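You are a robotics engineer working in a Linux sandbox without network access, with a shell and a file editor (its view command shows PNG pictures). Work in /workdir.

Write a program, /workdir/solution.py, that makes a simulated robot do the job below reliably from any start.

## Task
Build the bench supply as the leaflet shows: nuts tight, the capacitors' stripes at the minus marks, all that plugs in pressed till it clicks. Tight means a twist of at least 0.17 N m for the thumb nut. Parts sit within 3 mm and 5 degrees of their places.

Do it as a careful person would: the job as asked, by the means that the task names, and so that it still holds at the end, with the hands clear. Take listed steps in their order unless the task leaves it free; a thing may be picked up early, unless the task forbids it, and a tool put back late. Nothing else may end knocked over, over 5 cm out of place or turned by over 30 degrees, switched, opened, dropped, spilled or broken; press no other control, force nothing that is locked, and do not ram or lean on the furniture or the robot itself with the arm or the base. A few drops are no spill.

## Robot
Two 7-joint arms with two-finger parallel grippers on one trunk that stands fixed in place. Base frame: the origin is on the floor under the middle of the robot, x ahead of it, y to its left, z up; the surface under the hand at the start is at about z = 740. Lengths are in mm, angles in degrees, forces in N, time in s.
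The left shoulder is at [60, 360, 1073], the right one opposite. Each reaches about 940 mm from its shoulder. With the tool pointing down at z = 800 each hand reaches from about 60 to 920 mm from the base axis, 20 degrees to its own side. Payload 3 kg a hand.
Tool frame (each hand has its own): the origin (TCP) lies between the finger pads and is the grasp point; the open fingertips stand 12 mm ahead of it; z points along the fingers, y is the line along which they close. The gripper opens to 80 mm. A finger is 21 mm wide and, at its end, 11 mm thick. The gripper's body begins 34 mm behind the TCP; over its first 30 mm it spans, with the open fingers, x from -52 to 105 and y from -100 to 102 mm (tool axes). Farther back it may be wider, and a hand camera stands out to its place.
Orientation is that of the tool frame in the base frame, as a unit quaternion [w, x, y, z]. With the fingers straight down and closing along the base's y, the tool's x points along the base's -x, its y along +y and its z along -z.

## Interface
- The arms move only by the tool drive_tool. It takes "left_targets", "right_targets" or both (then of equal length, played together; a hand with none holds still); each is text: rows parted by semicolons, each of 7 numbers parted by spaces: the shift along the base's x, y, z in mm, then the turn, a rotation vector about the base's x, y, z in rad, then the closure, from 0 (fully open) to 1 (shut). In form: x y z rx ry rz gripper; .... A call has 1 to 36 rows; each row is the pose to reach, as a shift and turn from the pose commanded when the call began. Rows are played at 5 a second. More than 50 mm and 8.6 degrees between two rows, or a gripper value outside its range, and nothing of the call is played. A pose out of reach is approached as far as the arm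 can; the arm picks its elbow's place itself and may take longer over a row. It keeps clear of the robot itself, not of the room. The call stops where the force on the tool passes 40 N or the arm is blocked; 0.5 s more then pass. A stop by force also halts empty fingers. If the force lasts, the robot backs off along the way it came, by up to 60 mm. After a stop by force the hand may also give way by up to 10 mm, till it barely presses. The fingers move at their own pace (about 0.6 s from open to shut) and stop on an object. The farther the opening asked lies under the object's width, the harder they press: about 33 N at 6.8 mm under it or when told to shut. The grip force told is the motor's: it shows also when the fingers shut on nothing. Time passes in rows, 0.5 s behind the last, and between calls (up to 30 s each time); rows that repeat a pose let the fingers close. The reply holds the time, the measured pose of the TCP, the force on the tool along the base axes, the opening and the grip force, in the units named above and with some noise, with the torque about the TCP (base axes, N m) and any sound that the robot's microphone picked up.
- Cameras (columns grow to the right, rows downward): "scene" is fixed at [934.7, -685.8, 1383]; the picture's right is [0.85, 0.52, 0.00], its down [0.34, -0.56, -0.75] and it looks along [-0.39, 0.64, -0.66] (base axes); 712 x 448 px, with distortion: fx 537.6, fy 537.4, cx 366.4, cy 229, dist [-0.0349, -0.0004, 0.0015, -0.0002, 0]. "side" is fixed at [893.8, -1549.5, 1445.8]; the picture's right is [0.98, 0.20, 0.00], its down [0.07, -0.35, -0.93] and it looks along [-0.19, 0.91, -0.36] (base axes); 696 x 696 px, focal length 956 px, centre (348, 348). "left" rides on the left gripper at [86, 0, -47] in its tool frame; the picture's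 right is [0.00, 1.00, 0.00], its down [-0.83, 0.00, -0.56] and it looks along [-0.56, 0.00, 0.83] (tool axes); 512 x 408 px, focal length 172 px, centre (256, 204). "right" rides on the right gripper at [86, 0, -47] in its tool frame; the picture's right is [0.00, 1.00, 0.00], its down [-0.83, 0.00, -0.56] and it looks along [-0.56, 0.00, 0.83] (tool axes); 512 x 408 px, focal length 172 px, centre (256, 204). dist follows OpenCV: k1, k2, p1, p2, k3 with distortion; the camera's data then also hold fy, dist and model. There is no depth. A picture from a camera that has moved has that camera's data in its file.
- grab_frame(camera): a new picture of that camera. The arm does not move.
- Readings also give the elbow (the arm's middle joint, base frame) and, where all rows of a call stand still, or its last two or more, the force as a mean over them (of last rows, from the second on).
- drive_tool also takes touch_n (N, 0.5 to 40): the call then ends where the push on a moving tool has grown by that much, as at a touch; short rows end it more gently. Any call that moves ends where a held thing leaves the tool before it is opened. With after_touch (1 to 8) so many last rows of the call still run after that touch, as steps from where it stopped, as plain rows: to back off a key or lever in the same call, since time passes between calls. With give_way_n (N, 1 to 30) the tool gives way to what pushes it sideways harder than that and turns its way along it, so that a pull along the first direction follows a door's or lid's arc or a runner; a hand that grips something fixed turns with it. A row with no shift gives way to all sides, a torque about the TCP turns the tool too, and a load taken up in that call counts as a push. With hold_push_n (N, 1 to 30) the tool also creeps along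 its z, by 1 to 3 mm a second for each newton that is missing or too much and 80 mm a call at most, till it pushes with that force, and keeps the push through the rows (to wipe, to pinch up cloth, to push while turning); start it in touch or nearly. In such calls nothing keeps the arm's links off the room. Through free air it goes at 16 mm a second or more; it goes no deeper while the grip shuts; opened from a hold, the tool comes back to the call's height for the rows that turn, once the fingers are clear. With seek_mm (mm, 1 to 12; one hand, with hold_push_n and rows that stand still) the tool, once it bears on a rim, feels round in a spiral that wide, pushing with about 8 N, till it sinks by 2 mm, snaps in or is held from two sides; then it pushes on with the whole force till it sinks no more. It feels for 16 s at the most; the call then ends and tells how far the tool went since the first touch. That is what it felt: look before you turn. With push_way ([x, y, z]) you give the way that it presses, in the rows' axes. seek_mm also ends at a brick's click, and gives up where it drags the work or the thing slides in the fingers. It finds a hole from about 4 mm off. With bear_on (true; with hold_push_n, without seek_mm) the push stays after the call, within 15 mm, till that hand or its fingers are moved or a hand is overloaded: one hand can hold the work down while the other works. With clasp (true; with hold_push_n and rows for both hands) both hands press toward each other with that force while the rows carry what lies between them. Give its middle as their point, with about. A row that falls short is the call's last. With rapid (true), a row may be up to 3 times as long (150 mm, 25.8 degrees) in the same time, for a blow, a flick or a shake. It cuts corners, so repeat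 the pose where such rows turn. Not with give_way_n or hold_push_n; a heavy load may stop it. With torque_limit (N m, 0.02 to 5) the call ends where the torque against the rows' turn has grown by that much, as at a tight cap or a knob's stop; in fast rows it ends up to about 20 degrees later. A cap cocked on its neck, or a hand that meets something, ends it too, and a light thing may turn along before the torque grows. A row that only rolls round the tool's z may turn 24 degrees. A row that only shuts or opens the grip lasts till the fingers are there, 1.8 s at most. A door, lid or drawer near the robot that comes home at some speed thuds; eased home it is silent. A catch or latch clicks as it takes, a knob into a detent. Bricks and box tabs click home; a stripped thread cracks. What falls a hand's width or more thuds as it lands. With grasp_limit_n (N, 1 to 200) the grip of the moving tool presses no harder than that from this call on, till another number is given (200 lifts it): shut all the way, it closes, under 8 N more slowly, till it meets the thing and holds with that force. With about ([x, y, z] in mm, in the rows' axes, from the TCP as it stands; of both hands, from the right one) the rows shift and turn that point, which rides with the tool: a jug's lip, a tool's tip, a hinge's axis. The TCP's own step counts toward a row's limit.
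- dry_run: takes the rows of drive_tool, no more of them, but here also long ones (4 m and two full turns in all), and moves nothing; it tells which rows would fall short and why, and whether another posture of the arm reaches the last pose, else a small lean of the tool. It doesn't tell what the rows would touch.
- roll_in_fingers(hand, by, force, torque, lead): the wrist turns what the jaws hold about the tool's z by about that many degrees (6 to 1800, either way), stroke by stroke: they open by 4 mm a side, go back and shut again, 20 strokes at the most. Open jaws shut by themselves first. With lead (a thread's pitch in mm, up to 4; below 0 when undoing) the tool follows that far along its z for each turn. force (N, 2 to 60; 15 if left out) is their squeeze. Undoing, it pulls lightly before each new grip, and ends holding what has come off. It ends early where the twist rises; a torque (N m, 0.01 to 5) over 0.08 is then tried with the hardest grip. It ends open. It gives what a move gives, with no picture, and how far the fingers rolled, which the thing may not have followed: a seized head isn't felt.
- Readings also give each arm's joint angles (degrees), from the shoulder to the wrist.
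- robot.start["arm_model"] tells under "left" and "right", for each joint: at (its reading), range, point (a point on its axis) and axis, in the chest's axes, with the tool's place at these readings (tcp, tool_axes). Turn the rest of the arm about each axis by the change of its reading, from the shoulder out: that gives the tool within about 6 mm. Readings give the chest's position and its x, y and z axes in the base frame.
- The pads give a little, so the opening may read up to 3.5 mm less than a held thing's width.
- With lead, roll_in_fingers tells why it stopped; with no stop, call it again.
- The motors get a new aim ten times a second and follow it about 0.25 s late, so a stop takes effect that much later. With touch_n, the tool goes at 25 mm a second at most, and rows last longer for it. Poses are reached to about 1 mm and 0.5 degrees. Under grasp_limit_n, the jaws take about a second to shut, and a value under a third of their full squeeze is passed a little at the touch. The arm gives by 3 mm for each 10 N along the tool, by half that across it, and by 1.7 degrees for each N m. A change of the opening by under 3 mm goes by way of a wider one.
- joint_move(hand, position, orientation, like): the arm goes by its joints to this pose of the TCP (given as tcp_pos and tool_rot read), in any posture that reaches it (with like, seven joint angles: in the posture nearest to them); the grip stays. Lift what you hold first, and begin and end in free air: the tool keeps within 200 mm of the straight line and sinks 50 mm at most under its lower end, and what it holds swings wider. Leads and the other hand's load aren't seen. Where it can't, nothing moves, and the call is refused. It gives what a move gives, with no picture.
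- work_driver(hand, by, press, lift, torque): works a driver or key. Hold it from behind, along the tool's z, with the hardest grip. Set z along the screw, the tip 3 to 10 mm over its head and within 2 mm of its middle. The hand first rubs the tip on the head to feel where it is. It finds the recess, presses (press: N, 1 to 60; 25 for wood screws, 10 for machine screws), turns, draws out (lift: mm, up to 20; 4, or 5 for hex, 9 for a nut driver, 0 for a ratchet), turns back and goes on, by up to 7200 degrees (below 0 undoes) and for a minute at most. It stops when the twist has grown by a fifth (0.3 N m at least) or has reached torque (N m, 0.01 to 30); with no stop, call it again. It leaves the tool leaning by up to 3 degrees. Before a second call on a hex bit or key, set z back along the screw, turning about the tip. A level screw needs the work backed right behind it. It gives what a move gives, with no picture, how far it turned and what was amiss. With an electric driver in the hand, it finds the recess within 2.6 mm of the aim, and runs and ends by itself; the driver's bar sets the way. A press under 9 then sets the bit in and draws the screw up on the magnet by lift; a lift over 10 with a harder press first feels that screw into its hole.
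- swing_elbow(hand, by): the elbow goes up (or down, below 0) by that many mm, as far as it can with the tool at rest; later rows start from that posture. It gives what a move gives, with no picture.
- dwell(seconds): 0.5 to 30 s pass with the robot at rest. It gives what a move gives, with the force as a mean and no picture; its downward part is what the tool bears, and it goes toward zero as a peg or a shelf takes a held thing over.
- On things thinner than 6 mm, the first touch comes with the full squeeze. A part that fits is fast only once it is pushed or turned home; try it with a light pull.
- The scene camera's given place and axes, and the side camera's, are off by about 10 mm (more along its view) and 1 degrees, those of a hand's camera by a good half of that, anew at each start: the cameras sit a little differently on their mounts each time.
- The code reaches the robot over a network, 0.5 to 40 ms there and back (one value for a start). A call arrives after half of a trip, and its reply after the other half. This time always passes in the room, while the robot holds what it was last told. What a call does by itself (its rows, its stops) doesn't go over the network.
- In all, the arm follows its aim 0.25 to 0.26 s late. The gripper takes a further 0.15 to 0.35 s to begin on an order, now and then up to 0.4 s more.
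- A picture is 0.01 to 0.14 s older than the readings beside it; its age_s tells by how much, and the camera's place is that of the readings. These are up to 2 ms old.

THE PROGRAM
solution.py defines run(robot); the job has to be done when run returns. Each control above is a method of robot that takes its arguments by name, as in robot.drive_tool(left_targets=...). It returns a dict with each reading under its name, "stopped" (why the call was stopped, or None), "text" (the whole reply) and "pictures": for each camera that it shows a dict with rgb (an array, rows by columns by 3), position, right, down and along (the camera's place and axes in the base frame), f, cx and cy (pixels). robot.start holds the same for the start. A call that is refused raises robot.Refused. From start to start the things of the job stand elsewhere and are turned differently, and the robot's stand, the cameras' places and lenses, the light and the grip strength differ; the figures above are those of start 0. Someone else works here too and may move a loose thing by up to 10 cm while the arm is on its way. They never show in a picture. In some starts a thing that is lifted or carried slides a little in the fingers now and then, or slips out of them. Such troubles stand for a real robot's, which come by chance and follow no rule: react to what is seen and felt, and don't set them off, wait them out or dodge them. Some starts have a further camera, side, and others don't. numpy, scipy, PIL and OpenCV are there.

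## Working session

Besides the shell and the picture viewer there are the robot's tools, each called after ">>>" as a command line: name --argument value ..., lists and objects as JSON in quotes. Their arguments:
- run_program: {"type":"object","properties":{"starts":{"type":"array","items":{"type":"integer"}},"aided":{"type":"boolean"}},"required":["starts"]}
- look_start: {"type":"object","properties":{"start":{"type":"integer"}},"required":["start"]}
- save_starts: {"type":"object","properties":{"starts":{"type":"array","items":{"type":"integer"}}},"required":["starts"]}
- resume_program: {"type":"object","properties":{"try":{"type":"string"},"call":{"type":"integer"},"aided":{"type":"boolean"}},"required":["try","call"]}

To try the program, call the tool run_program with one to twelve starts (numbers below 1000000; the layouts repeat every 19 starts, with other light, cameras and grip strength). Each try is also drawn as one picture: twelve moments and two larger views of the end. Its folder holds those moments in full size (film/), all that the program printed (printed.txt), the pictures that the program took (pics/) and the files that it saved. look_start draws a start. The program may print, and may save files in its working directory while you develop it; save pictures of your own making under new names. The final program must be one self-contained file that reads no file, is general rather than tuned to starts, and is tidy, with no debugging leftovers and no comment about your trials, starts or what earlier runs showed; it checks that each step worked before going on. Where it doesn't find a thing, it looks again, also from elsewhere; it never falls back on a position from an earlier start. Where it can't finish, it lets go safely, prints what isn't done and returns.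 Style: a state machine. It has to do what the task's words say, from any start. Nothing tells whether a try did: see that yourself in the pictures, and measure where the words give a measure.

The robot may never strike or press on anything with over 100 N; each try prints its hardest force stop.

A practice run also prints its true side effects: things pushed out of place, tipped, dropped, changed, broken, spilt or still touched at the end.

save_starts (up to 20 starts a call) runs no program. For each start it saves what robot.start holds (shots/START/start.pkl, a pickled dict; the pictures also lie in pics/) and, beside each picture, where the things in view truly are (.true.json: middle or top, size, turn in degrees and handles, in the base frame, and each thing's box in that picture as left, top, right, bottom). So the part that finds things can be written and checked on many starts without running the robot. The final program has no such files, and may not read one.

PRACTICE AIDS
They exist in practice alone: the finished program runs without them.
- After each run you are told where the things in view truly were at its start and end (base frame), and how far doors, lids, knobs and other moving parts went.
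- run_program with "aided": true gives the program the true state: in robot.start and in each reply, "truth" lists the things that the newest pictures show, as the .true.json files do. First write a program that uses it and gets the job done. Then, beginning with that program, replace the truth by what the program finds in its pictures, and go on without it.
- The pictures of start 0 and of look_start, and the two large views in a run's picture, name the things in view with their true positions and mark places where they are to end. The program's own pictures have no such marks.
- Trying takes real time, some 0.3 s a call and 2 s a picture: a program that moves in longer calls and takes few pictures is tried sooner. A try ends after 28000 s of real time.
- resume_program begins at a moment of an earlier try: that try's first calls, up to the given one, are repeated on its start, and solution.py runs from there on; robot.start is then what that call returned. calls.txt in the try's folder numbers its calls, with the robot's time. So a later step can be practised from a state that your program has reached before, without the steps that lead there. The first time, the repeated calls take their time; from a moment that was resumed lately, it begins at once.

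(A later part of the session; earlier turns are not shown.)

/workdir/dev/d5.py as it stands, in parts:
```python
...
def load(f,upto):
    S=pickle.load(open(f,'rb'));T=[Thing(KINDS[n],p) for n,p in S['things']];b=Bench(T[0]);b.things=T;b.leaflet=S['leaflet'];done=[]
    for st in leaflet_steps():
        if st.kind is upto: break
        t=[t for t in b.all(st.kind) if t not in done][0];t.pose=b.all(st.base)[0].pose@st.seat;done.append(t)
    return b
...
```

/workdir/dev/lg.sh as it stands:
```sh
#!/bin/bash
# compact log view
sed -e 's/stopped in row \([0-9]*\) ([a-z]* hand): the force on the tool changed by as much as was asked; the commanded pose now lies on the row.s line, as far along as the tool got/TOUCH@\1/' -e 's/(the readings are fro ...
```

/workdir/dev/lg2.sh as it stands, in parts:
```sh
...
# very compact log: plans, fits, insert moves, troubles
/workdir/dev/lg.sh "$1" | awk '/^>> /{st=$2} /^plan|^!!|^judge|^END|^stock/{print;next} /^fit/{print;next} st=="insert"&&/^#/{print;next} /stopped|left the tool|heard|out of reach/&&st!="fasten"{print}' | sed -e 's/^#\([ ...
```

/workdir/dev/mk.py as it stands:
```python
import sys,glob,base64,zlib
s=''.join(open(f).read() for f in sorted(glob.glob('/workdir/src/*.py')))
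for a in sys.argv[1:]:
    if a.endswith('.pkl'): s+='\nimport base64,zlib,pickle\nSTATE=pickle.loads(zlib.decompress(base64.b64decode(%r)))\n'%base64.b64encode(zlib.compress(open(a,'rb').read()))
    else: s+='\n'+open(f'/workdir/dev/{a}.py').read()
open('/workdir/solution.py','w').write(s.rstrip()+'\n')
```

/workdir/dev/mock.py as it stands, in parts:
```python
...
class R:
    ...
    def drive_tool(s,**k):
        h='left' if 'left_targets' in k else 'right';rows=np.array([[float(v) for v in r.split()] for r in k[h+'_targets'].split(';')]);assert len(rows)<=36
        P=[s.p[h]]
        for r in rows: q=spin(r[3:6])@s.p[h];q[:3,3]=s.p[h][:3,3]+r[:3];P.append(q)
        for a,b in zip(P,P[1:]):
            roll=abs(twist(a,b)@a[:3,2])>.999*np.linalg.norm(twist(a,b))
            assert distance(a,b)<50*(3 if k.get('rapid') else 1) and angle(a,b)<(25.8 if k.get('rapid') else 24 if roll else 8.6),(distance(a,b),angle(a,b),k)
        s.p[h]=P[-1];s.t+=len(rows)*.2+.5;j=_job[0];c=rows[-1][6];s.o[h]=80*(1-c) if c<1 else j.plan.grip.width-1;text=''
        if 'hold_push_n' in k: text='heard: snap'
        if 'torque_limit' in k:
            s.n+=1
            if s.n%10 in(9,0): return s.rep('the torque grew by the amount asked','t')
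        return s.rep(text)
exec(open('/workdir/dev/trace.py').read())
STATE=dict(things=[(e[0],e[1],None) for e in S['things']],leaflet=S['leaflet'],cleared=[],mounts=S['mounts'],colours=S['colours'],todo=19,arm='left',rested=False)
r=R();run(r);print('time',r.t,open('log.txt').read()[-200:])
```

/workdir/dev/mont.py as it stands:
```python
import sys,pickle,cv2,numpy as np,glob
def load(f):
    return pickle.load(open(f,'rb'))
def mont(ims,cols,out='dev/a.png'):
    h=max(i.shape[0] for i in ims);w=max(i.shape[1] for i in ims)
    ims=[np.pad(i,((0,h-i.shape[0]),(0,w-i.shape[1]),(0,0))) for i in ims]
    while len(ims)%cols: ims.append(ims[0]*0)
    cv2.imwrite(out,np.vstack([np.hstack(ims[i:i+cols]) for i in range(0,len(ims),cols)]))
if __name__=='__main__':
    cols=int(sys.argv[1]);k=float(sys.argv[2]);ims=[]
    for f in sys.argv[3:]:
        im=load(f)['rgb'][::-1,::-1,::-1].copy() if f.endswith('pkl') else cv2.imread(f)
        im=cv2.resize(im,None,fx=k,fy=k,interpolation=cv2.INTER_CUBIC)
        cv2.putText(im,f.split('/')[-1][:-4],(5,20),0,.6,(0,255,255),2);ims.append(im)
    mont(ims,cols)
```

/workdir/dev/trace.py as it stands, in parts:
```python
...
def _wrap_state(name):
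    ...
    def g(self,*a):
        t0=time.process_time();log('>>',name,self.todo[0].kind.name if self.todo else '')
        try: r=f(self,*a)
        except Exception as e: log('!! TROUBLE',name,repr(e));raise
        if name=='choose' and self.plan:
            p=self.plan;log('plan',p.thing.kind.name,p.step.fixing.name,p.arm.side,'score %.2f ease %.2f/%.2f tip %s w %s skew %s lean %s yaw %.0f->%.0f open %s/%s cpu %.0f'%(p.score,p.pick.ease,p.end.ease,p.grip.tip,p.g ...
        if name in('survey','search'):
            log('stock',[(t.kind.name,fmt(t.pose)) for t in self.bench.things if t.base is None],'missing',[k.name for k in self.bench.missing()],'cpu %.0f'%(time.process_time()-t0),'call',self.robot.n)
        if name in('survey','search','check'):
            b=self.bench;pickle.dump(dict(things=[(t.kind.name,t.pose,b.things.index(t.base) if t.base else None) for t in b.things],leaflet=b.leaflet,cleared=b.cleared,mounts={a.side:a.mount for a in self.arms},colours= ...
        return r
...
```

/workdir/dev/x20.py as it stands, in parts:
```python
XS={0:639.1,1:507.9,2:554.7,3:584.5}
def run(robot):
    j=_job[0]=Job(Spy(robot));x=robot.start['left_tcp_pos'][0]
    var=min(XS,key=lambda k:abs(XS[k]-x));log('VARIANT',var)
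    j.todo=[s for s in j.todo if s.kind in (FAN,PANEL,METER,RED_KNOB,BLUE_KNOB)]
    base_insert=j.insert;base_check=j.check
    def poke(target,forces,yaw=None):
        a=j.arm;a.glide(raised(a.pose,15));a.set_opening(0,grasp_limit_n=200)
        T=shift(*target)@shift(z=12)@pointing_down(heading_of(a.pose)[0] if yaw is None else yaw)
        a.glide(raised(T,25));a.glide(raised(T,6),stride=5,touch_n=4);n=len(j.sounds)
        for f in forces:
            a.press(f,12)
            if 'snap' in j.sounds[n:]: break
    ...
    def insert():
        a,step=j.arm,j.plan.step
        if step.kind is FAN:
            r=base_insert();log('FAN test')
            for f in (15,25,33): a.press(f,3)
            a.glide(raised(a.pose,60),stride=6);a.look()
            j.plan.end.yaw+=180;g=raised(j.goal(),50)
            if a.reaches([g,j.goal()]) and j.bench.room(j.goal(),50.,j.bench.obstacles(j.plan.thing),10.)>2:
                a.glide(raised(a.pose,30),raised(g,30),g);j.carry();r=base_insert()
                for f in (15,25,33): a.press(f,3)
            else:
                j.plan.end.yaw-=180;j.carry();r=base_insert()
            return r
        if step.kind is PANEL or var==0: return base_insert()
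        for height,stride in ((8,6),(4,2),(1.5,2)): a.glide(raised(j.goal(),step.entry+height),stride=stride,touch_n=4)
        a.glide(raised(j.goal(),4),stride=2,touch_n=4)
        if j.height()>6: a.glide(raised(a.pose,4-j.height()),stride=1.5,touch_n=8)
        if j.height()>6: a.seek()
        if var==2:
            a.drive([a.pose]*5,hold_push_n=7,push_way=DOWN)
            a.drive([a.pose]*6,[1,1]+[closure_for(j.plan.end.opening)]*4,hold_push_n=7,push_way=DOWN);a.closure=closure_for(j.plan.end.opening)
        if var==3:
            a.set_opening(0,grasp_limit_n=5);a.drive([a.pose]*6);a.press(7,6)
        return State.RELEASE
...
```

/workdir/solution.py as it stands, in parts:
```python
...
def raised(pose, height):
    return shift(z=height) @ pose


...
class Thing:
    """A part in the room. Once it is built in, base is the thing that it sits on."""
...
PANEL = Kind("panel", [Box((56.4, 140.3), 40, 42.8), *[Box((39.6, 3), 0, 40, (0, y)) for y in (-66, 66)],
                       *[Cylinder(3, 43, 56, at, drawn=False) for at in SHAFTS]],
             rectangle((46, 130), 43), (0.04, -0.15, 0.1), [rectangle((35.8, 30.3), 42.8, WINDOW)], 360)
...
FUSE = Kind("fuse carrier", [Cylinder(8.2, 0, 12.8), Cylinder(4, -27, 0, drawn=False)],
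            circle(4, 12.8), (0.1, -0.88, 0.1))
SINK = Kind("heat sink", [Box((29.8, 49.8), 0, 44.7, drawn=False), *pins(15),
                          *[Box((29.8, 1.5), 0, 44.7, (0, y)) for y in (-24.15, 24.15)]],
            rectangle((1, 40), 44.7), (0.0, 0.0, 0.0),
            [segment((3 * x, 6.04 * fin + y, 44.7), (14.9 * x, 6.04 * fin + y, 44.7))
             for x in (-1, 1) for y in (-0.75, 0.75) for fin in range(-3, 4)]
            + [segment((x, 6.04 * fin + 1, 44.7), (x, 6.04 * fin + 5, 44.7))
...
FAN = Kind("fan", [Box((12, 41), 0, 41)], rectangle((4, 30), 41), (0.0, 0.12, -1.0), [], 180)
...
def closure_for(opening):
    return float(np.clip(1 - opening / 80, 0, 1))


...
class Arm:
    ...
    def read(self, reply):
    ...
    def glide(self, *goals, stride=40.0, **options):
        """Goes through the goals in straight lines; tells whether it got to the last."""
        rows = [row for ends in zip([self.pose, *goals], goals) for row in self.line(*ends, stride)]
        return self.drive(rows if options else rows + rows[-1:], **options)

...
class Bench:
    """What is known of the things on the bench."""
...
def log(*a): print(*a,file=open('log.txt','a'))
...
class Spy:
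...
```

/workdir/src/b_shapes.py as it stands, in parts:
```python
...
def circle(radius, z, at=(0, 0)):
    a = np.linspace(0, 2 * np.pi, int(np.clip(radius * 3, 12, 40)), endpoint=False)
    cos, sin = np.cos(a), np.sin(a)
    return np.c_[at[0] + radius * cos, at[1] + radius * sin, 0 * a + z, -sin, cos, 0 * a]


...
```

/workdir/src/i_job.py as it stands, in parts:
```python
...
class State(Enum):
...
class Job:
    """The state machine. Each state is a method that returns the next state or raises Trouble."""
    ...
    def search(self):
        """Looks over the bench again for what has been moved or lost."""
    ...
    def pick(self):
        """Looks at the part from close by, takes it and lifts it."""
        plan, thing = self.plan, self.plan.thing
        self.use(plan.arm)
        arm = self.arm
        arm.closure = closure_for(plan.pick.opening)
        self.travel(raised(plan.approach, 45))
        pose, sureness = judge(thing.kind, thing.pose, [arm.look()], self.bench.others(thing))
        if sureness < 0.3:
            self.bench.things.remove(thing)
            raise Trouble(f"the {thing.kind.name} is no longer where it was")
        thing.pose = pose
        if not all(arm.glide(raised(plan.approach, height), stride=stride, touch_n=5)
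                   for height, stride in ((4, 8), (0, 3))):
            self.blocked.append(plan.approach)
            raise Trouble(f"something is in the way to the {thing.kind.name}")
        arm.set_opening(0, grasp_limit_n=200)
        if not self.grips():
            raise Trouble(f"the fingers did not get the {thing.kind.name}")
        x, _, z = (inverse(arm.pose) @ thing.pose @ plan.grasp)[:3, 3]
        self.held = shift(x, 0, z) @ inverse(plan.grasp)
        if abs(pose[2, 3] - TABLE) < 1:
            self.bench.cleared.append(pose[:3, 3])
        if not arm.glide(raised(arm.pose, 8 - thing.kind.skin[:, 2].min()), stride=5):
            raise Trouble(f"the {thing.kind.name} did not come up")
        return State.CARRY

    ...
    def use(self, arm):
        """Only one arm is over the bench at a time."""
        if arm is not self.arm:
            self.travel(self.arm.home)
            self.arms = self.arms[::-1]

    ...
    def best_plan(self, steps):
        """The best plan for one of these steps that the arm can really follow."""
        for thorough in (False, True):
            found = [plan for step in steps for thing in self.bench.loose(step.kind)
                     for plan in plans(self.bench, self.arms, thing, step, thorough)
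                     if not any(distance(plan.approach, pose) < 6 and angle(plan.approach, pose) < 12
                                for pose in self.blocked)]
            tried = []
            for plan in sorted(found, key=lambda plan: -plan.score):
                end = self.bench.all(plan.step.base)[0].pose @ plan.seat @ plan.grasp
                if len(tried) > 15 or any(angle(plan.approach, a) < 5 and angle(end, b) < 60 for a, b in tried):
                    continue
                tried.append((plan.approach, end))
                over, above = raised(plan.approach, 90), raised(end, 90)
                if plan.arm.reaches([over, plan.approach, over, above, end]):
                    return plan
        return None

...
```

```bash
cd /workdir && python3 - <<'EOF'
p='src/i_job.py';s=open(p).read()
s=s.replace('''                over, above = raised(plan.approach, 90), raised(end, 90)
''','''                over, above = raised(plan.approach, 90), raised(end, 90)
                self.use(plan.arm)
''')
s=s.replace('''        plan, thing = self.plan, self.plan.thing
        self.use(plan.arm)
        arm = self.arm
        arm.closure = closure_for(plan.pick.opening)''','''        plan, thing = self.plan, self.plan.thing
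        self.use(plan.arm)
        arm = self.arm
        arm.closure = closure_for(plan.pick.opening)''')
open(p,'w').write(s)
open('dev/mk.py','w').write('''import sys,glob,base64,zlib,pickle,re
s=''.join(open(f).read() for f in sorted(glob.glob('/workdir/src/*.py')))
S=[]
for a in sys.argv[1:]:
    if a.endswith('.pkl'):
        d=pickle.load(open(a,'rb'))
        if 'key' not in d: d['key']=pickle.load(open('/workdir/shots/%s/start.pkl'%re.search(r'start(\\d+)',a)[1],'rb'))['left_tcp_pos']
        S.append(d)
    else: s+='\\n'+open(f'/workdir/dev/{a}.py').read()
if S: s+='\\nimport base64,zlib,pickle\\nSTATES=pickle.loads(zlib.decompress(base64.b64decode(%r)))\\n'%base64.b64encode(zlib.compress(pickle.dumps(S)))
open('/workdir/solution.py','w').write(s.rstrip()+'\\n')
''')
p='dev/trace.py';s=open(p).read()
a=s.index('def run(robot):')
s=s[:a]+'''def make_job(robot):
    j=_job[0]=Job(Spy(robot))
    near=[S for S in globals().get('STATES',[]) if np.linalg.norm(np.array(S['key'])-robot.start['left_tcp_pos'])<2 or robot.start['time']>1]
    if near:
        S=near[0];K={v.name:v for v in globals().values() if isinstance(v,Kind)};T=[Thing(K[n],p) for n,p,_ in S['things']]
        for t,(_,_,i) in zip(T,S['things']): t.base=None if i is None else T[i]
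        b=j.bench=Bench(T[0]);b.things=T;b.leaflet=S['leaflet'];b.cleared=S['cleared'];j.todo=j.todo[len(j.todo)-S['todo']:];j.todo[0].rested=S['rested']
        for a in j.arms: a.mount=S['mounts'][a.side];a.bench_colour=S['colours'][a.side]
        j.arms.sort(key=lambda a:a.side!=S['arm']);j.survey=lambda:State.CHOOSE
        if robot.start['time']<1:
            for a in j.arms: a.glide(a.home)
    return j
def run(robot):
    j=make_job(robot);j.run();log('END',len(j.todo),j.sounds)
'''
s=s.replace("pickle.dump(dict(things=","pickle.dump(dict(key=self.robot.start['left_tcp_pos'],things=")
open(p,'w').write(s)
p='dev/x20.py';s=open(p).read()
s=s.replace("j=_job[0]=Job(Spy(robot));","j=make_job(robot);").replace("(FAN,PANEL,","(FUSE,SINK,FAN,PANEL,").replace("if step.kind is PANEL or var==0","if step.base is not PANEL or var==0")
open(p,'w').write(s)
p='dev/mock.py';s=open(p).read()
s=s.replace("STATE=dict(","STATES=[dict(key=[350,400,1050],").replace("rested=False)","rested=False)]").replace("if 'hold_push_n' in k: text","if k.get('touch_n',0)>6: text")
open(p,'w').write(s)
EOF
python3 dev/mk.py hook trace x20 runs/017_start{0,2,3,5}/st_039.pkl; OMP_NUM_THREADS=1 python3 dev/mock.py dev/b_014_start0.pkl 2>&1 | tail -5
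```

```text
time 722.899999999999   #438 t=723 drive r n=29 last=[-308.7, -254.1, 197.1]  -> 350.0 -400.0 310.0 F[0, 0, 0] M[0, 0, 0] op 32.2 g 0 
END 0 ['snap', 'snap', 'snap', 'snap', 'snap', 'snap', 'snap', 'snap', 'snap', 'snap']
```

>>> run_program --starts '[0,2,3,5]'

```text
start 0: the program ran to its end; ended at 188 s after 133 calls; force stops 0; side effects: none; picture: runs/018_start0/film.png
truly, at the start (base frame, mm): supply chassis middle [610.0, -46.0, 774.0], turned -40.0 degrees; ring transformer middle [381.0, 87.0, 755.0], turned -45.0 degrees; clamp disc middle [424.0, 28.0, 746.0], turned -45.0 degrees; board spacer middle [454.0, 171.0, 747.0], turned -76.0 degrees; board spacer middle [534.0, 127.0, 747.0], turned -34.0 degrees; regulator board middle [576.0, 187.0, 757.0], turned -45.0 degrees; cooling fan middle [872.0, -286.0, 760.0], turned -34.0 degrees; thumb nut middle [405.0, 182.0, 748.0], turned -55.0 degrees; thumb nut middle [431.0, 132.0, 748.0], turned -25.0 degrees; thumb nut middle [492.0, 86.0, 748.0], turned -31.0 degrees; smoothing capacitor middle [732.0, -286.0, 765.0], turned -45.0 degrees; smoothing capacitor middle [770.0, -325.0, 765.0], turned -45.0 degrees; square rectifier middle [694.0, -248.0, 755.0], turned -45.0 degrees; cube relay middle [750.0, -192.0, 780.0], turned -45.0 degrees; fuse carrier middle [786.0, -228.0, 765.0], turned -45.0 degrees; heat sink middle [824.0, -265.0, 791.0], turned -45.0 degrees
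truly, at the end (base frame, mm): supply chassis middle [610.0, -46.0, 774.0], turned -40.0 degrees; ring transformer middle [381.0, 87.0, 755.0], turned -45.0 degrees; clamp disc middle [424.0, 28.0, 746.0], turned -45.0 degrees; board spacer middle [454.0, 171.0, 747.0], turned -76.0 degrees; board spacer middle [534.0, 127.0, 747.0], turned -34.0 degrees; regulator board middle [576.0, 187.0, 757.0], turned -45.0 degrees; cooling fan middle [872.0, -286.0, 760.0], turned -34.0 degrees; thumb nut middle [405.0, 182.0, 748.0], turned -55.0 degrees; thumb nut middle [431.0, 132.0, 748.0], turned -25.0 degrees; thumb nut middle [492.0, 86.0, 748.0], turned -31.0 degrees; smoothing capacitor middle [732.0, -286.0, 765.0], turned -45.0 degrees; smoothing capacitor middle [770.0, -325.0, 765.0], turned -45.0 degrees; square rectifier middle [694.0, -248.0, 755.0], turned -45.0 degrees; cube relay middle [750.0, -192.0, 780.0], turned -45.0 degrees; fuse carrier middle [786.0, -228.0, 765.0], turned -45.0 degrees; heat sink middle [824.0, -265.0, 791.0], turned -45.0 degrees
choose: there is no way to take the fan
choose: there is no way to take the fan
choose: there is no way to take the fan
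choose: there is no way to take the fan
choose: there is no way to take the fan
choose: there is no way to take the fan
choose: there is no way to take the fan
not done: step 7, the fan that slides down a stud
not done: step 8, the panel that is pressed in till it clicks
not done: step 9, the meter that is pressed in till it clicks
not done: step 10, the red knob that is pressed in till it clicks
not done: step 10, the blue knob that is pressed in till it clicks

start 2: the program ran to its end; ended at 188 s after 133 calls; force stops 0; side effects: none; picture: runs/018_start2/film.png
truly, at the start (base frame, mm): supply chassis middle [589.0, -92.0, 774.0], turned -43.0 degrees; ring transformer middle [366.0, 71.0, 755.0], turned -51.0 degrees; clamp disc middle [421.0, 15.0, 746.0], turned -34.0 degrees; board spacer middle [452.0, 90.0, 747.0], turned -33.0 degrees; board spacer middle [424.0, 117.0, 747.0], turned -49.0 degrees; regulator board middle [576.0, 187.0, 757.0], turned -45.0 degrees; cooling fan middle [885.0, -283.0, 760.0], turned -53.0 degrees; thumb nut middle [410.0, 156.0, 748.0], turned -58.0 degrees; thumb nut middle [461.0, 138.0, 748.0], turned -58.0 degrees; thumb nut middle [563.0, 102.0, 748.0], turned -51.0 degrees; smoothing capacitor middle [732.0, -286.0, 765.0], turned -45.0 degrees; smoothing capacitor middle [770.0, -325.0, 765.0], turned -45.0 degrees; square rectifier middle [694.0, -248.0, 755.0], turned -45.0 degrees; cube relay middle [750.0, -192.0, 780.0], turned -45.0 degrees; fuse carrier middle [786.0, -228.0, 765.0], turned -45.0 degrees; heat sink middle [824.0, -265.0, 791.0], turned -45.0 degrees
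truly, at the end (base frame, mm): supply chassis middle [589.0, -92.0, 774.0], turned -43.0 degrees; ring transformer middle [366.0, 71.0, 755.0], turned -51.0 degrees; clamp disc middle [421.0, 15.0, 746.0], turned -34.0 degrees; board spacer middle [452.0, 90.0, 747.0], turned -33.0 degrees; board spacer middle [424.0, 117.0, 747.0], turned -49.0 degrees; regulator board middle [576.0, 187.0, 757.0], turned -45.0 degrees; cooling fan middle [885.0, -283.0, 760.0], turned -53.0 degrees; thumb nut middle [410.0, 156.0, 748.0], turned -58.0 degrees; thumb nut middle [461.0, 138.0, 748.0], turned -58.0 degrees; thumb nut middle [563.0, 102.0, 748.0], turned -51.0 degrees; smoothing capacitor middle [732.0, -286.0, 765.0], turned -45.0 degrees; smoothing capacitor middle [770.0, -325.0, 765.0], turned -45.0 degrees; square rectifier middle [694.0, -248.0, 755.0], turned -45.0 degrees; cube relay middle [750.0, -192.0, 780.0], turned -45.0 degrees; fuse carrier middle [786.0, -228.0, 765.0], turned -45.0 degrees; heat sink middle [824.0, -265.0, 791.0], turned -45.0 degrees
choose: there is no way to take the fan
choose: there is no way to take the fan
choose: there is no way to take the fan
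choose: there is no way to take the fan
choose: there is no way to take the fan
choose: there is no way to take the fan
choose: there is no way to take the fan
not done: step 7, the fan that slides down a stud
not done: step 8, the panel that is pressed in till it clicks
not done: step 9, the meter that is pressed in till it clicks
not done: step 10, the red knob that is pressed in till it clicks
not done: step 10, the blue knob that is pressed in till it clicks

start 3: the program ran to its end; ended at 361 s after 233 calls; force stops 0; side effects: none; picture: runs/018_start3/film.png
truly, at the start (base frame, mm): supply chassis middle [579.0, -76.0, 774.0], turned -41.0 degrees; ring transformer middle [364.0, 109.0, 755.0], turned -41.0 degrees; clamp disc middle [391.0, 23.0, 746.0], turned -54.0 degrees; board spacer middle [463.0, 215.0, 747.0], turned -27.0 degrees; board spacer middle [524.0, 148.0, 747.0], turned -60.0 degrees; regulator board middle [576.0, 187.0, 757.0], turned -45.0 degrees; cooling fan middle [806.0, -100.0, 760.0], turned -44.0 degrees; thumb nut middle [408.0, 184.0, 748.0], turned -41.0 degrees; thumb nut middle [457.0, 122.0, 748.0], turned -65.0 degrees; thumb nut middle [451.0, 67.0, 748.0], turned -43.0 degrees; smoothing capacitor middle [732.0, -286.0, 765.0], turned -45.0 degrees; smoothing capacitor middle [770.0, -325.0, 765.0], turned -45.0 degrees; square rectifier middle [694.0, -248.0, 755.0], turned -45.0 degrees; cube relay middle [750.0, -192.0, 780.0], turned -45.0 degrees; fuse carrier middle [786.0, -228.0, 765.0], turned -45.0 degrees; heat sink middle [824.0, -265.0, 791.0], turned -45.0 degrees
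truly, at the end (base frame, mm): supply chassis middle [579.0, -76.0, 774.0], turned -41.0 degrees; ring transformer middle [364.0, 109.0, 755.0], turned -41.0 degrees; clamp disc middle [391.0, 23.0, 746.0], turned -54.0 degrees; board spacer middle [463.0, 215.0, 747.0], turned -27.0 degrees; board spacer middle [524.0, 148.0, 747.0], turned -60.0 degrees; regulator board middle [576.0, 187.0, 757.0], turned -45.0 degrees; cooling fan middle [641.0, -70.0, 769.0], turned -42.0 degrees; thumb nut middle [408.0, 184.0, 748.0], turned -41.0 degrees; thumb nut middle [457.0, 122.0, 748.0], turned -65.0 degrees; thumb nut middle [451.0, 67.0, 748.0], turned -43.0 degrees; smoothing capacitor middle [732.0, -286.0, 765.0], turned -45.0 degrees; smoothing capacitor middle [770.0, -325.0, 765.0], turned -45.0 degrees; square rectifier middle [694.0, -248.0, 755.0], turned -45.0 degrees; cube relay middle [750.0, -192.0, 780.0], turned -45.0 degrees; fuse carrier middle [786.0, -228.0, 765.0], turned -45.0 degrees; heat sink middle [824.0, -265.0, 791.0], turned -45.0 degrees
pick: something is in the way to the blue knob
pick: the blue knob is no longer where it was
choose: there is no way to take the blue knob
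choose: there is no way to take the blue knob
choose: there is no way to take the blue knob
choose: there is no way to take the blue knob
choose: there is no way to take the blue knob
not done: step 10, the blue knob that is pressed in till it clicks

start 5: the program ran to its end; ended at 189 s after 133 calls; force stops 0; side effects: none; picture: runs/018_start5/film.png
truly, at the start (base frame, mm): supply chassis middle [612.0, -66.0, 774.0], turned -56.0 degrees; ring transformer middle [357.0, 89.0, 755.0], turned -49.0 degrees; clamp disc middle [414.0, 22.0, 746.0], turned -41.0 degrees; board spacer middle [484.0, 204.0, 747.0], turned -6.0 degrees; board spacer middle [497.0, 131.0, 747.0], turned -34.0 degrees; regulator board middle [576.0, 187.0, 757.0], turned -45.0 degrees; cooling fan middle [897.0, -212.0, 760.0], turned -23.0 degrees; thumb nut middle [417.0, 149.0, 748.0], turned -45.0 degrees; thumb nut middle [528.0, 107.0, 748.0], turned -59.0 degrees; thumb nut middle [458.0, 92.0, 748.0], turned -32.0 degrees; smoothing capacitor middle [732.0, -286.0, 765.0], turned -45.0 degrees; smoothing capacitor middle [770.0, -325.0, 765.0], turned -45.0 degrees; square rectifier middle [694.0, -248.0, 755.0], turned -45.0 degrees; cube relay middle [750.0, -192.0, 780.0], turned -45.0 degrees; fuse carrier middle [786.0, -228.0, 765.0], turned -45.0 degrees; heat sink middle [824.0, -265.0, 791.0], turned -45.0 degrees
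truly, at the end (base frame, mm): supply chassis middle [612.0, -66.0, 774.0], turned -56.0 degrees; ring transformer middle [357.0, 89.0, 755.0], turned -49.0 degrees; clamp disc middle [414.0, 22.0, 746.0], turned -41.0 degrees; board spacer middle [484.0, 204.0, 747.0], turned -6.0 degrees; board spacer middle [497.0, 131.0, 747.0], turned -34.0 degrees; regulator board middle [576.0, 187.0, 757.0], turned -45.0 degrees; cooling fan middle [897.0, -212.0, 760.0], turned -23.0 degrees; thumb nut middle [417.0, 149.0, 748.0], turned -45.0 degrees; thumb nut middle [528.0, 107.0, 748.0], turned -59.0 degrees; thumb nut middle [458.0, 92.0, 748.0], turned -32.0 degrees; smoothing capacitor middle [732.0, -286.0, 765.0], turned -45.0 degrees; smoothing capacitor middle [770.0, -325.0, 765.0], turned -45.0 degrees; square rectifier middle [694.0, -248.0, 755.0], turned -45.0 degrees; cube relay middle [750.0, -192.0, 780.0], turned -45.0 degrees; fuse carrier middle [786.0, -228.0, 765.0], turned -45.0 degrees; heat sink middle [824.0, -265.0, 791.0], turned -45.0 degrees
choose: there is no way to take the fan
choose: there is no way to take the fan
choose: there is no way to take the fan
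choose: there is no way to take the fan
choose: there is no way to take the fan
choose: there is no way to take the fan
choose: there is no way to take the fan
not done: step 7, the fan that slides down a stud
not done: step 8, the panel that is pressed in till it clicks
not done: step 9, the meter that is pressed in till it clicks
not done: step 10, the red knob that is pressed in till it clicks
not done: step 10, the blue knob that is pressed in till it clicks
```

```bash
cd /workdir && dev/lg.sh runs/018_start3/log.txt | awk '/>> insert fan/{p=1} />> search/{p=0} /PAIR/{p=1} p' | grep -v -E '^(fit|>>)' | grep -v -E 'touch_n: 4\} ->.* g [0-9]+ err' | sed -e 's/ t=[0-9]* / /' | cut -c1-200 | head -90
```

```text
#15 r n=11 [-0.5, -0.7, -17.3] {touch_n: 4} -> 640.8 -71.0 46.9 F[0.0, -0.1, 0.8] op 40.1 g 38 TOUCH@10 err [ 0.3 -0.3 -0.1] [0.2 0.2 0.3]
FAN test
#16 r n=9 [0.0, 0.0, -10.5] {touch_n: 15} -> 641.2 -70.7 46.9 F[0.3, -0.4, 0.5] op 40.1 g 38 TOUCH@8 err [ 0.4 0.1 -0.1] [0.1 0.2 0.2]
#17 r n=13 [0.0, 0.0, -15.5] {touch_n: 25} -> 641.1 -70.5 46.9 F[-0.1, -0.6, 2.8] op 40.1 g 38 TOUCH@12 err [ 0.4 0.2 -0.1] [ 0.1 -0.1 0.3]
#18 r n=15 [0.0, 0.0, -19.5] {touch_n: 33} -> 641.8 -70.2 46.8 F[-4.4, -2.8, 5.7] op 40.1 g 38 TOUCH@14 err [ 0.6 0.9 -0.2] [ 0.1 -0. 0.3]
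#19 r n=13 [0.0, 0.0, 60.0] -> 642.1 -69.5 105.9 F[-0.4, 0.1, 0.4] op 40.1 g 38 
#20 dry_run {} right hand would fall short: row 4, 5 (row 4: joint 7 at its end (1 is at the shoulder); short by 0.0 mm and 47.0 degrees; another posture of the arm reaches the last pose)
#21 r n=3 [-1.3, -0.9, -20.9] -> 640.3 -70.9 84.5 F[-0.4, -0.4, -0.5] op 40.1 g 38 
#26 r n=12 [0.1, 1.0, -18.3] {touch_n: 4} -> 641.0 -70.0 47.1 F[0.7, 0.5, -0.3] op 40.1 g 38 TOUCH@11 err [0. 0.1 0.1] [-0.2 -0.2 0.2]
#27 r n=2 [0.0, 0.0, 0.0] -> 641.0 -70.1 47.1 F[0.0, 0.0, -0.1] op 53.2 g 0 
#28 r n=5 [0.0, 0.0, 10.0] -> 641.0 -70.3 57.0 F[0.1, -1.3, -0.5] op 53.2 g 0 
#29 r n=3 [0.0, 0.0, 30.0] -> 640.5 -69.7 87.1 F[-0.1, -0.2, 0.6] op 53.2 g 0 
judge check fan [-0.6 0.1 0. ] -0.6 0.56
SOUNDS []
#30 dry_run {} right hand would fall short: row 6, 7 (row 6: joint 7 at its end (1 is at the shoulder); short by 14.0 mm and 50.0 degrees; another posture of the arm reaches the last pose)
#30 dry_run {} every row is in reach
plan panel PLUG right score 0.74 ease 0.80/1.00 tip 34 w 19 skew 0.0 lean 0 yaw 233->139 open 31/31 cpu 0 [729.9 9.4 0.0 | yaw 53.1 tilt 0.0]
#31 r n=15 [40.9, 115.5, 3.9] -> 681.5 45.6 91.0 F[0.0, 0.5, -0.4] op 31.1 g 0 
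judge pick panel [ 0.4 -0.7 0. ] 0.1 0.60
#33 r n=8 [0.7, 0.1, -41.0] {touch_n: 5} -> 682.5 45.3 49.9 F[-0.2, -0.6, -0.6] op 31.1 g 0 
#34 r n=2 [-0.3, 0.4, -3.9] {touch_n: 5} -> 682.6 45.5 46.4 F[0.3, -0.2, 0.2] op 31.1 g 0 
#35 r n=2 [0.0, 0.0, 0.0] {grasp_limit_n: 200} -> 682.2 45.6 46.0 F[0.0, 0.0, -0.1] op 17.9 g 38 
#36 r n=4 [0.0, 0.0, 8.0] -> 681.8 45.6 54.5 F[0.5, -0.4, -1.5] op 17.9 g 38 
#37 r n=23 [13.5, -143.0, 33.5] -> 696.2 -96.7 86.7 F[-0.4, 0.9, 0.0] op 17.9 g 38 
#42 r n=9 [-0.4, 0.2, -13.5] {touch_n: 4} -> 696.4 -98.3 62.3 F[0.2, -0.1, 0.4] op 17.9 g 38 TOUCH@5 err [0.4 0.1 7.3] [-0. -0.3 -0.4]
#43 r n=11 [0.0, 0.0, -13.3] {touch_n: 8} -> 696.3 -98.3 62.3 F[-0.9, 0.4, -0.1] op 17.9 g 38 TOUCH@5 err [0.3 0. 7.3] [-0. -0.3 -0.4]
#44 r n=2 [0.0, 0.0, 0.0] {hold_push_n: 10, seek_mm: 4} -> 694.6 -96.9 54.3 F[0.5, -1.6, 0.2] op 17.9 g 38 the right tool went since the first touch: [-1.9, 1.3, -7.7] / heard: snap / stopped in row 2
#45 r n=2 [0.0, 0.0, 0.0] -> 694.6 -96.8 54.3 F[0.3, 0.9, 0.1] op 30.7 g 0 
#46 r n=5 [0.0, 0.0, 10.0] -> 694.3 -96.6 63.7 F[0.0, 0.5, 0.4] op 30.7 g 0 
#47 r n=3 [0.0, 0.0, 30.0] -> 695.0 -97.0 94.2 F[-0.6, -1.0, -1.2] op 30.7 g 0 
judge check panel [0.2 0.1 0. ] 0.5 0.74
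SOUNDS [snap]
#48 dry_run {} every row is in reach
plan meter PLUG right score 0.60 ease 1.00/0.92 tip 22 w 37 skew 0.0 lean -24 yaw 149->138 open 49/45 cpu 1 [847.0 -152.9 0.0 | yaw -30.7 tilt 0.0]
#49 r n=8 [152.0, -55.9, -12.0] -> 847.1 -153.3 82.0 F[-0.3, 0.1, 0.1] op 48.9 g 0 
judge pick meter [ 0.3 -0. 0. ] -0.2 0.91
#51 r n=8 [0.2, 0.2, -40.8] {touch_n: 5} -> 846.8 -152.9 41.2 F[-0.1, 0.1, 0.1] op 48.9 g 0 
#52 r n=3 [0.5, -0.2, -4.0] {touch_n: 5} -> 846.9 -152.7 37.7 F[0.6, -0.3, 1.3] op 48.9 g 0 
#53 r n=2 [0.0, 0.0, 0.0] {grasp_limit_n: 200} -> 846.7 -152.5 37.5 F[0.2, 0.3, 0.1] op 36.8 g 38 
#54 r n=4 [0.0, 0.0, 8.0] -> 847.1 -152.5 45.5 F[0.0, -0.1, -0.6] op 36.8 g 38 
#55 r n=12 [-168.7, 36.6, 69.0] -> 679.1 -116.2 114.9 F[-0.1, 0.4, 0.3] op 36.8 g 37 
#61 r n=5 [0.0, 0.0, 0.0] {hold_push_n: 7} -> 678.0 -115.0 73.6 F[-1.9, 0.2, 6.8] op 36.8 g 38 heard: snap, pop err [-0. 0. 0.1] [-0.2 -0. -0.1]
#62 r n=6 [0.0, 0.0, 0.0] {hold_push_n: 7} -> 677.8 -115.0 67.2 F[-3.1, -2.0, 8.3] op 44.4 g 0 heard: snap err [-0.2 -0. -6.3] [-0.1 0. -0. ]
#63 r n=2 [0.0, 0.0, 0.0] -> 677.8 -115.0 67.2 F[-2.5, -2.3, 7.8] op 44.4 g 0 
#64 r n=5 [0.0, 0.0, 10.0] -> 677.4 -114.6 73.5 F[-0.7, -0.4, 0.8] op 44.8 g 0 
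#65 r n=3 [0.0, 0.0, 30.0] -> 677.2 -115.1 103.4 F[-0.1, 0.1, -0.1] op 44.8 g 0 
judge check meter [-0. -0. 0.] -0.0 1.00
SOUNDS [snap, snap, pop, snap]
#66 dry_run {} every row is in reach
plan red knob PLUG right score 0.81 ease 1.00/1.00 tip 3 w 20.2 skew 0.0 lean -24 yaw 189->64 open 32/32 cpu 1 [838.8 -58.8 0.0 | yaw -41.4 tilt 0.0]
#67 r n=11 [161.6, 56.3, -40.2] -> 838.7 -58.4 63.1 F[0.3, -0.7, -0.7] op 32.4 g 0 
judge pick red knob [0.9 0.8 0. ] 0.0 0.56
#69 r n=8 [1.3, -0.4, -40.9] {touch_n: 5} -> 840.0 -59.7 22.3 F[0.4, -0.6, -0.4] op 32.4 g 0 
#70 r n=3 [0.0, 0.9, -4.1] {touch_n: 5} -> 840.3 -58.7 18.2 F[0.4, -0.5, -0.9] op 32.4 g 0 
#71 r n=2 [0.0, 0.0, 0.0] {grasp_limit_n: 200} -> 840.3 -58.7 18.2 F[-0.9, -0.8, 0.4] op 19.2 g 38 
#72 r n=4 [0.0, 0.0, 7.5] -> 840.3 -58.2 25.5 F[-0.2, 0.1, 0.1] op 19.2 g 38 
#73 r n=22 [-191.9, -92.5, 82.7] -> 648.6 -150.2 108.3 F[0.3, 0.1, -0.5] op 19.2 g 38 
#78 r n=6 [-0.4, 0.2, -6.8] {touch_n: 4} -> 648.5 -150.9 81.5 F[-0.4, 0.1, 0.6] op 19.2 g 38 TOUCH@5 err [-0.4 -0. 8.3] [-0. -0.2 -0.2]
#79 r n=5 [0.0, 0.0, -4.3] {touch_n: 8} -> 648.1 -151.1 76.9 F[-0.1, -1.4, 0.1] op 19.2 g 38 err [-0. 0.1 3.7] [-0. -0.2 -0.2]
#80 r n=5 [0.0, 0.0, 0.0] {hold_push_n: 7} -> 647.7 -151.3 72.5 F[-4.4, -3.4, 4.1] op 19.2 g 38 heard: snap err [ 0.4 0.2 -0.7] [-0. -0.2 -0.2]
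#81 r n=6 [0.0, 0.0, 0.0] {hold_push_n: 7} -> 647.8 -150.6 67.1 F[-3.3, -2.3, 9.6] op 31.9 g 0 err [ 0.2 -0.5 -6.1] [-0. -0.2 -0.2]
#82 r n=2 [0.0, 0.0, 0.0] -> 647.9 -150.6 67.1 F[-3.8, -1.9, 8.7] op 31.9 g 0 
#83 r n=5 [0.0, 0.0, 10.0] -> 647.8 -150.5 73.2 F[1.1, 0.7, -0.1] op 32.2 g 0 
#84 r n=3 [0.0, 0.0, 30.0] -> 648.9 -151.1 103.4 F[0.2, -0.5, 0.0] op 32.2 g 0 
judge check red knob [-0. 0.4 0. ] 0.0 0.81
SOUNDS [snap, snap, pop, snap, snap]
#85 dry_run {} every row is in reach
#85 dry_run {} every row is in reach
plan blue knob PLUG right score 0.22 ease 0.60/0.77 tip 3 w 20.2 skew 0.0 lean -45 yaw 199->214 open 32/32 cpu 7 [897.0 -108.6 0.0 | yaw -41.4 tilt 0.0]
#86 r n=23 [248.1, 42.5, -39.5] -> 895.8 -108.4 65.5 F[-0.8, 0.3, -0.1] op 32.2 g 0 
judge pick blue knob [-0.5 -0.4 0. ] 0.0 0.49
#88 r n=8 [0.6, -0.2, -42.6] {touch_n: 5} -> 899.8 -108.5 68.9 F[-0.9, 0.7, -0.2] op 32.2 g 0 the right forearm leant on something, up to 46 N / heard: pop / hardest press of base, trunk or arm so far
!! TROUBLE pick Trouble(something is in the way to the blue knob)
#89 r n=2 [0.0, 0.0, 0.0] -> 900.1 -108.9 68.9 F[-0.1, 0.3, 0.4] op 32.2 g 0 the right forearm leant on something, up to 17 N / hardest press of base, trunk or arm so far: 45 N / 
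#90 r n=7 [0.0, 0.0, 40.0] -> 898.7 -110.0 105.1 F[-1.0, 1.4, -0.9] op 32.2 g 0 the right forearm leant on something, up to 16 N / hardest press of base, trunk or arm so far: 45 N / 
PAIR
#209 dry_run {} every row is in reach
#209 dry_run {} every row is in reach
True True
#210 l n=22 [209.7, -399.8, -119.4] -> 559.2 0.3 191.4 F[-0.5, -0.2, -0.6] op 20.2 g 0 hardest press of base, trunk or arm so far: 45 N / 
#211 r n=17 [210.7, 399.4, -79.7] -> 560.2 -1.0 231.0 F[0.6, -0.3, 0.1] op 20.4 g 0 hardest press of base, trunk or arm so far: 45 N / 
#214 r n=16 [-0.2, 1.0, -41.0] {touch_n: 4} -> 560.3 -0.3 213.8 F[-0.1, 0.2, 1.0] op 20.4 g 0 hardest press of base, trunk or arm so far: 45 N / / stopped in row 9 (right hand): the force on the tool 
gap [ 0.3 -0.3 -23.8]
#218 r n=4 [-0.3, 0.3, 66.2] -> 559.9 0.2 279.1 F[-0.6, -0.2, -0.8] op 20.4 g 0 hardest press of base, trunk or arm so far: 45 N / 
#219 l n=6 [0.8, 89.7, -1.4] -> 556.9 16.3 189.0 F[-0.4, 0.4, 0.3] op 20.2 g 0 the left forearm leant on something, up to 25 N / hardest press of base, trunk or arm so far: 45 N / / stopped in row 3 (
#220 l n=19 [-206.9, 383.7, 121.0] -> 554.8 17.2 189.2 F[-0.6, -0.1, 0.6] op 20.2 g 0 the left forearm leant on something, up to 27 N / hardest press of base, trunk or arm so far: 45 N / / stopped in 
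#221 r n=15 [-209.9, -400.2, 30.9] -> 350.2 -399.8 310.9 F[-1.0, 0.8, 0.1] op 20.4 g 0 the left forearm leant on something, up to 23 N / hardest press of base, trunk or arm so far: 45 N / 
```

```bash
cd /workdir && ls runs/018_start3/film runs/018_start3/pics | tail -22; grep -E '#(88|219|220) ' runs/018_start3/log.txt | cut -c1-600; python3 - <<'EOF'
import cv2,glob,numpy as np
fs=sorted(glob.glob('/workdir/runs/018_start3/film/*'));sc=sorted(glob.glob('/workdir/runs/018_start3/pics/*scene*.png'))
ims=[cv2.resize(cv2.imread(f),(712,448)) for f in (fs[-1],sc[-1])]
cv2.imwrite('/workdir/dev/a.png',np.hstack(ims))
EOF
```

```text
241_right.json
241_right.png
243_right.json
243_right.png
245_right.json
245_right.png
247_right.json
247_right.png
250_right.json
250_right.png
252_right.json
252_right.png
261_right.json
261_right.png
262_left.json
262_left.png
264_right.json
264_right.png
265_left.json
265_left.png
266_scene.json
266_scene.png
   #88 t=152 drive r n=8 last=[0.6, -0.2, -42.6] {'touch_n': 5} -> 899.8 -108.5 68.9 F[-0.9, 0.7, -0.2] M[0.01, -0.01, -0.01] op 32.2 g 0 the right forearm leant on something, up to 46 N / heard: pop / hardest press of base, trunk or arm so far: 45 N / stops so far: 1 / stopped in row 4 (right hand): the arm was blocked (forearm on something outside); the commanded pose is now the measured one
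   #219 t=357 drive l n=6 last=[0.8, 89.7, -1.4]  -> 556.9 16.3 189.0 F[-0.4, 0.4, 0.3] M[0.02, 0.0, -0.01] op 20.2 g 0 the left forearm leant on something, up to 25 N / hardest press of base, trunk or arm so far: 45 N / stops so far: 2 / stopped in row 3 (left hand): the arm was blocked; the commanded pose is now the measured one
   #220 t=358 drive l n=19 last=[-206.9, 383.7, 121.0]  -> 554.8 17.2 189.2 F[-0.6, -0.1, 0.6] M[0.02, 0.02, -0.03] op 20.2 g 0 the left forearm leant on something, up to 27 N / hardest press of base, trunk or arm so far: 45 N / stops so far: 3 / stopped in row 2 (left hand): the arm was blocked (forearm on something outside); the commanded pose is now the measured one
```

View /workdir/dev/a.png

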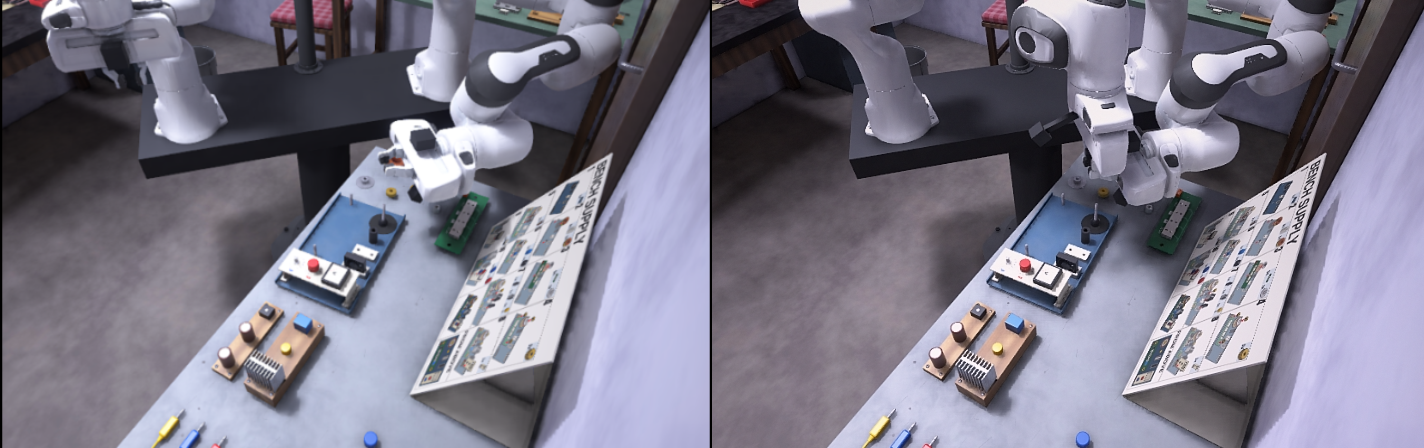

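```bash
cd /workdir && export OMP_NUM_THREADS=1 && python3 - <<'EOF'
exec(open('dev/off.py').read())
d=json.load(open('runs/018_start3/pics/266_scene.json'));print({k:v for k,v in d.items() if k!='rgb'})
st=pickle.load(open('shots/3/start.pkl','rb'));print(st['arm_model']['left']);print(st['left_joint angles'],st['left_elbow'])
S=pickle.load(open('runs/017_start3/st_039.pkl','rb'));print(S['leaflet'])
EOF
```

```text
{'position': [1169.1, -218.2, 1471.6], 'right': [0.2686, 0.9633, 0.0], 'down': [0.7191, -0.2005, -0.6654], 'along': [-0.6409, 0.1787, -0.7465], 'f': 472.0, 'cx': 366.4, 'cy': 229.0, 'fy': 471.8, 'dist': [-0.0349, -0.0004, 0.0015, -0.0002, 0], 'model': 'radial', 'age_s': 0.089}
{'at': [14.71, 1.61, 5.99, 127.65, -0.22, 50.75, 20.83], 'range': [[-164.0, 164.0], [-99.0, 99.0], [-164.0, 164.0], [6.0, 174.0], [-164.0, 164.0], [-33.0, 179.0], [-209.0, 119.0]], 'point': [[60.0, 360.0, 0.0], [60.0, 360.0, 0.0], [68.6, 357.8, 315.9], [145.7, 328.6, 313.6], [472.5, 204.6, 134.5], [472.5, 204.6, 134.5], [554.8, 173.3, 27.5]], 'axis': [[0.0, 0.0, -1.0], [0.2538, 0.9672, 0.0], [-0.0271, 0.0071, -0.9996], [0.3534, 0.9355, -0.0029], [-0.7238, 0.2754, 0.6327], [0.3557, 0.9346, 0.0], [0.0, 0.0, 1.0]], 'slides': [False, False, False, False, False, False, False], 'tcp': [554.8, 173.3, -72.5], 'tool_axes': [[-1.0, 0.0, 0.0], [0.0, 1.0, 0.0], [0.0, 0.0, -1.0]]}
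[14.7, 1.6, 6.0, 127.7, -0.2, 50.8, 20.8] [145.5, 329.5, 1385.4]
(array([-0.59925576, -0.59976747,  0.53025608]), array([801.17841532,  85.34381248, 790.18999259]))
```

```bash
cd /workdir && export OMP_NUM_THREADS=1 && python3 - <<'EOF'
exec(open('dev/off.py').read())
d=json.load(open('runs/018_start3/pics/266_scene.json'));R=np.array([d['right'],d['down'],d['along']]).T;P=np.array(d['position'])
def pr(p): l=(np.array(p)-P)@R;return (l[:2]/l[2]*472+[366.4,229]).round()
def ray(u,v): return R@np.array([(u-366.4)/472,(v-229)/472,1])
n,m=np.array([-0.59925576,-0.59976747,0.53025608]),np.array([801.2,85.3,790.2])
for uv in((612,155),(497,265),(557,362),(412,392)):
    r=ray(*uv);p=P+r*((m-P)@n)/(r@n);print(uv,p.round(),'u',round((p[0]-p[1])*.707),'w',round((p[0]+p[1])*.707))
for p in([560,0,929],[560,207,929],[560,289,929],[516,207,1005],[648,207,929],[560,207,841],[60,360,1073]): print(p,pr(p))
im=cv2.imread('runs/018_start3/pics/266_scene.png');k=3;c=cv2.resize(im[0:260,330:680],None,fx=k,fy=k,interpolation=cv2.INTER_CUBIC)
for p in([560,0,929],[560,207,929],[560,289,929],[516,207,1005],[60,360,1073]): cv2.circle(c,tuple(((pr(p)-[330,0])*k).astype(int).tolist()),5,(0,0,255),-1)
cv2.imwrite('dev/a.png',c)
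EOF
```

```text
(612, 155) [673. 357. 952.] u 223 w 728
(497, 265) [727. 153. 783.] u 406 w 622
(557, 362) [993.  55. 972.] u 663 w 741
(412, 392) [887. -62. 720.] u 671 w 583
[560, 0, 929] [393. 161.]
[560, 207, 929] [500. 141.]
[560, 289, 929] [540. 134.]
[516, 207, 1005] [498.  92.]
[648, 207, 929] [523. 172.]
[560, 207, 841] [490. 177.]
[60, 360, 1073] [476. -46.]
```

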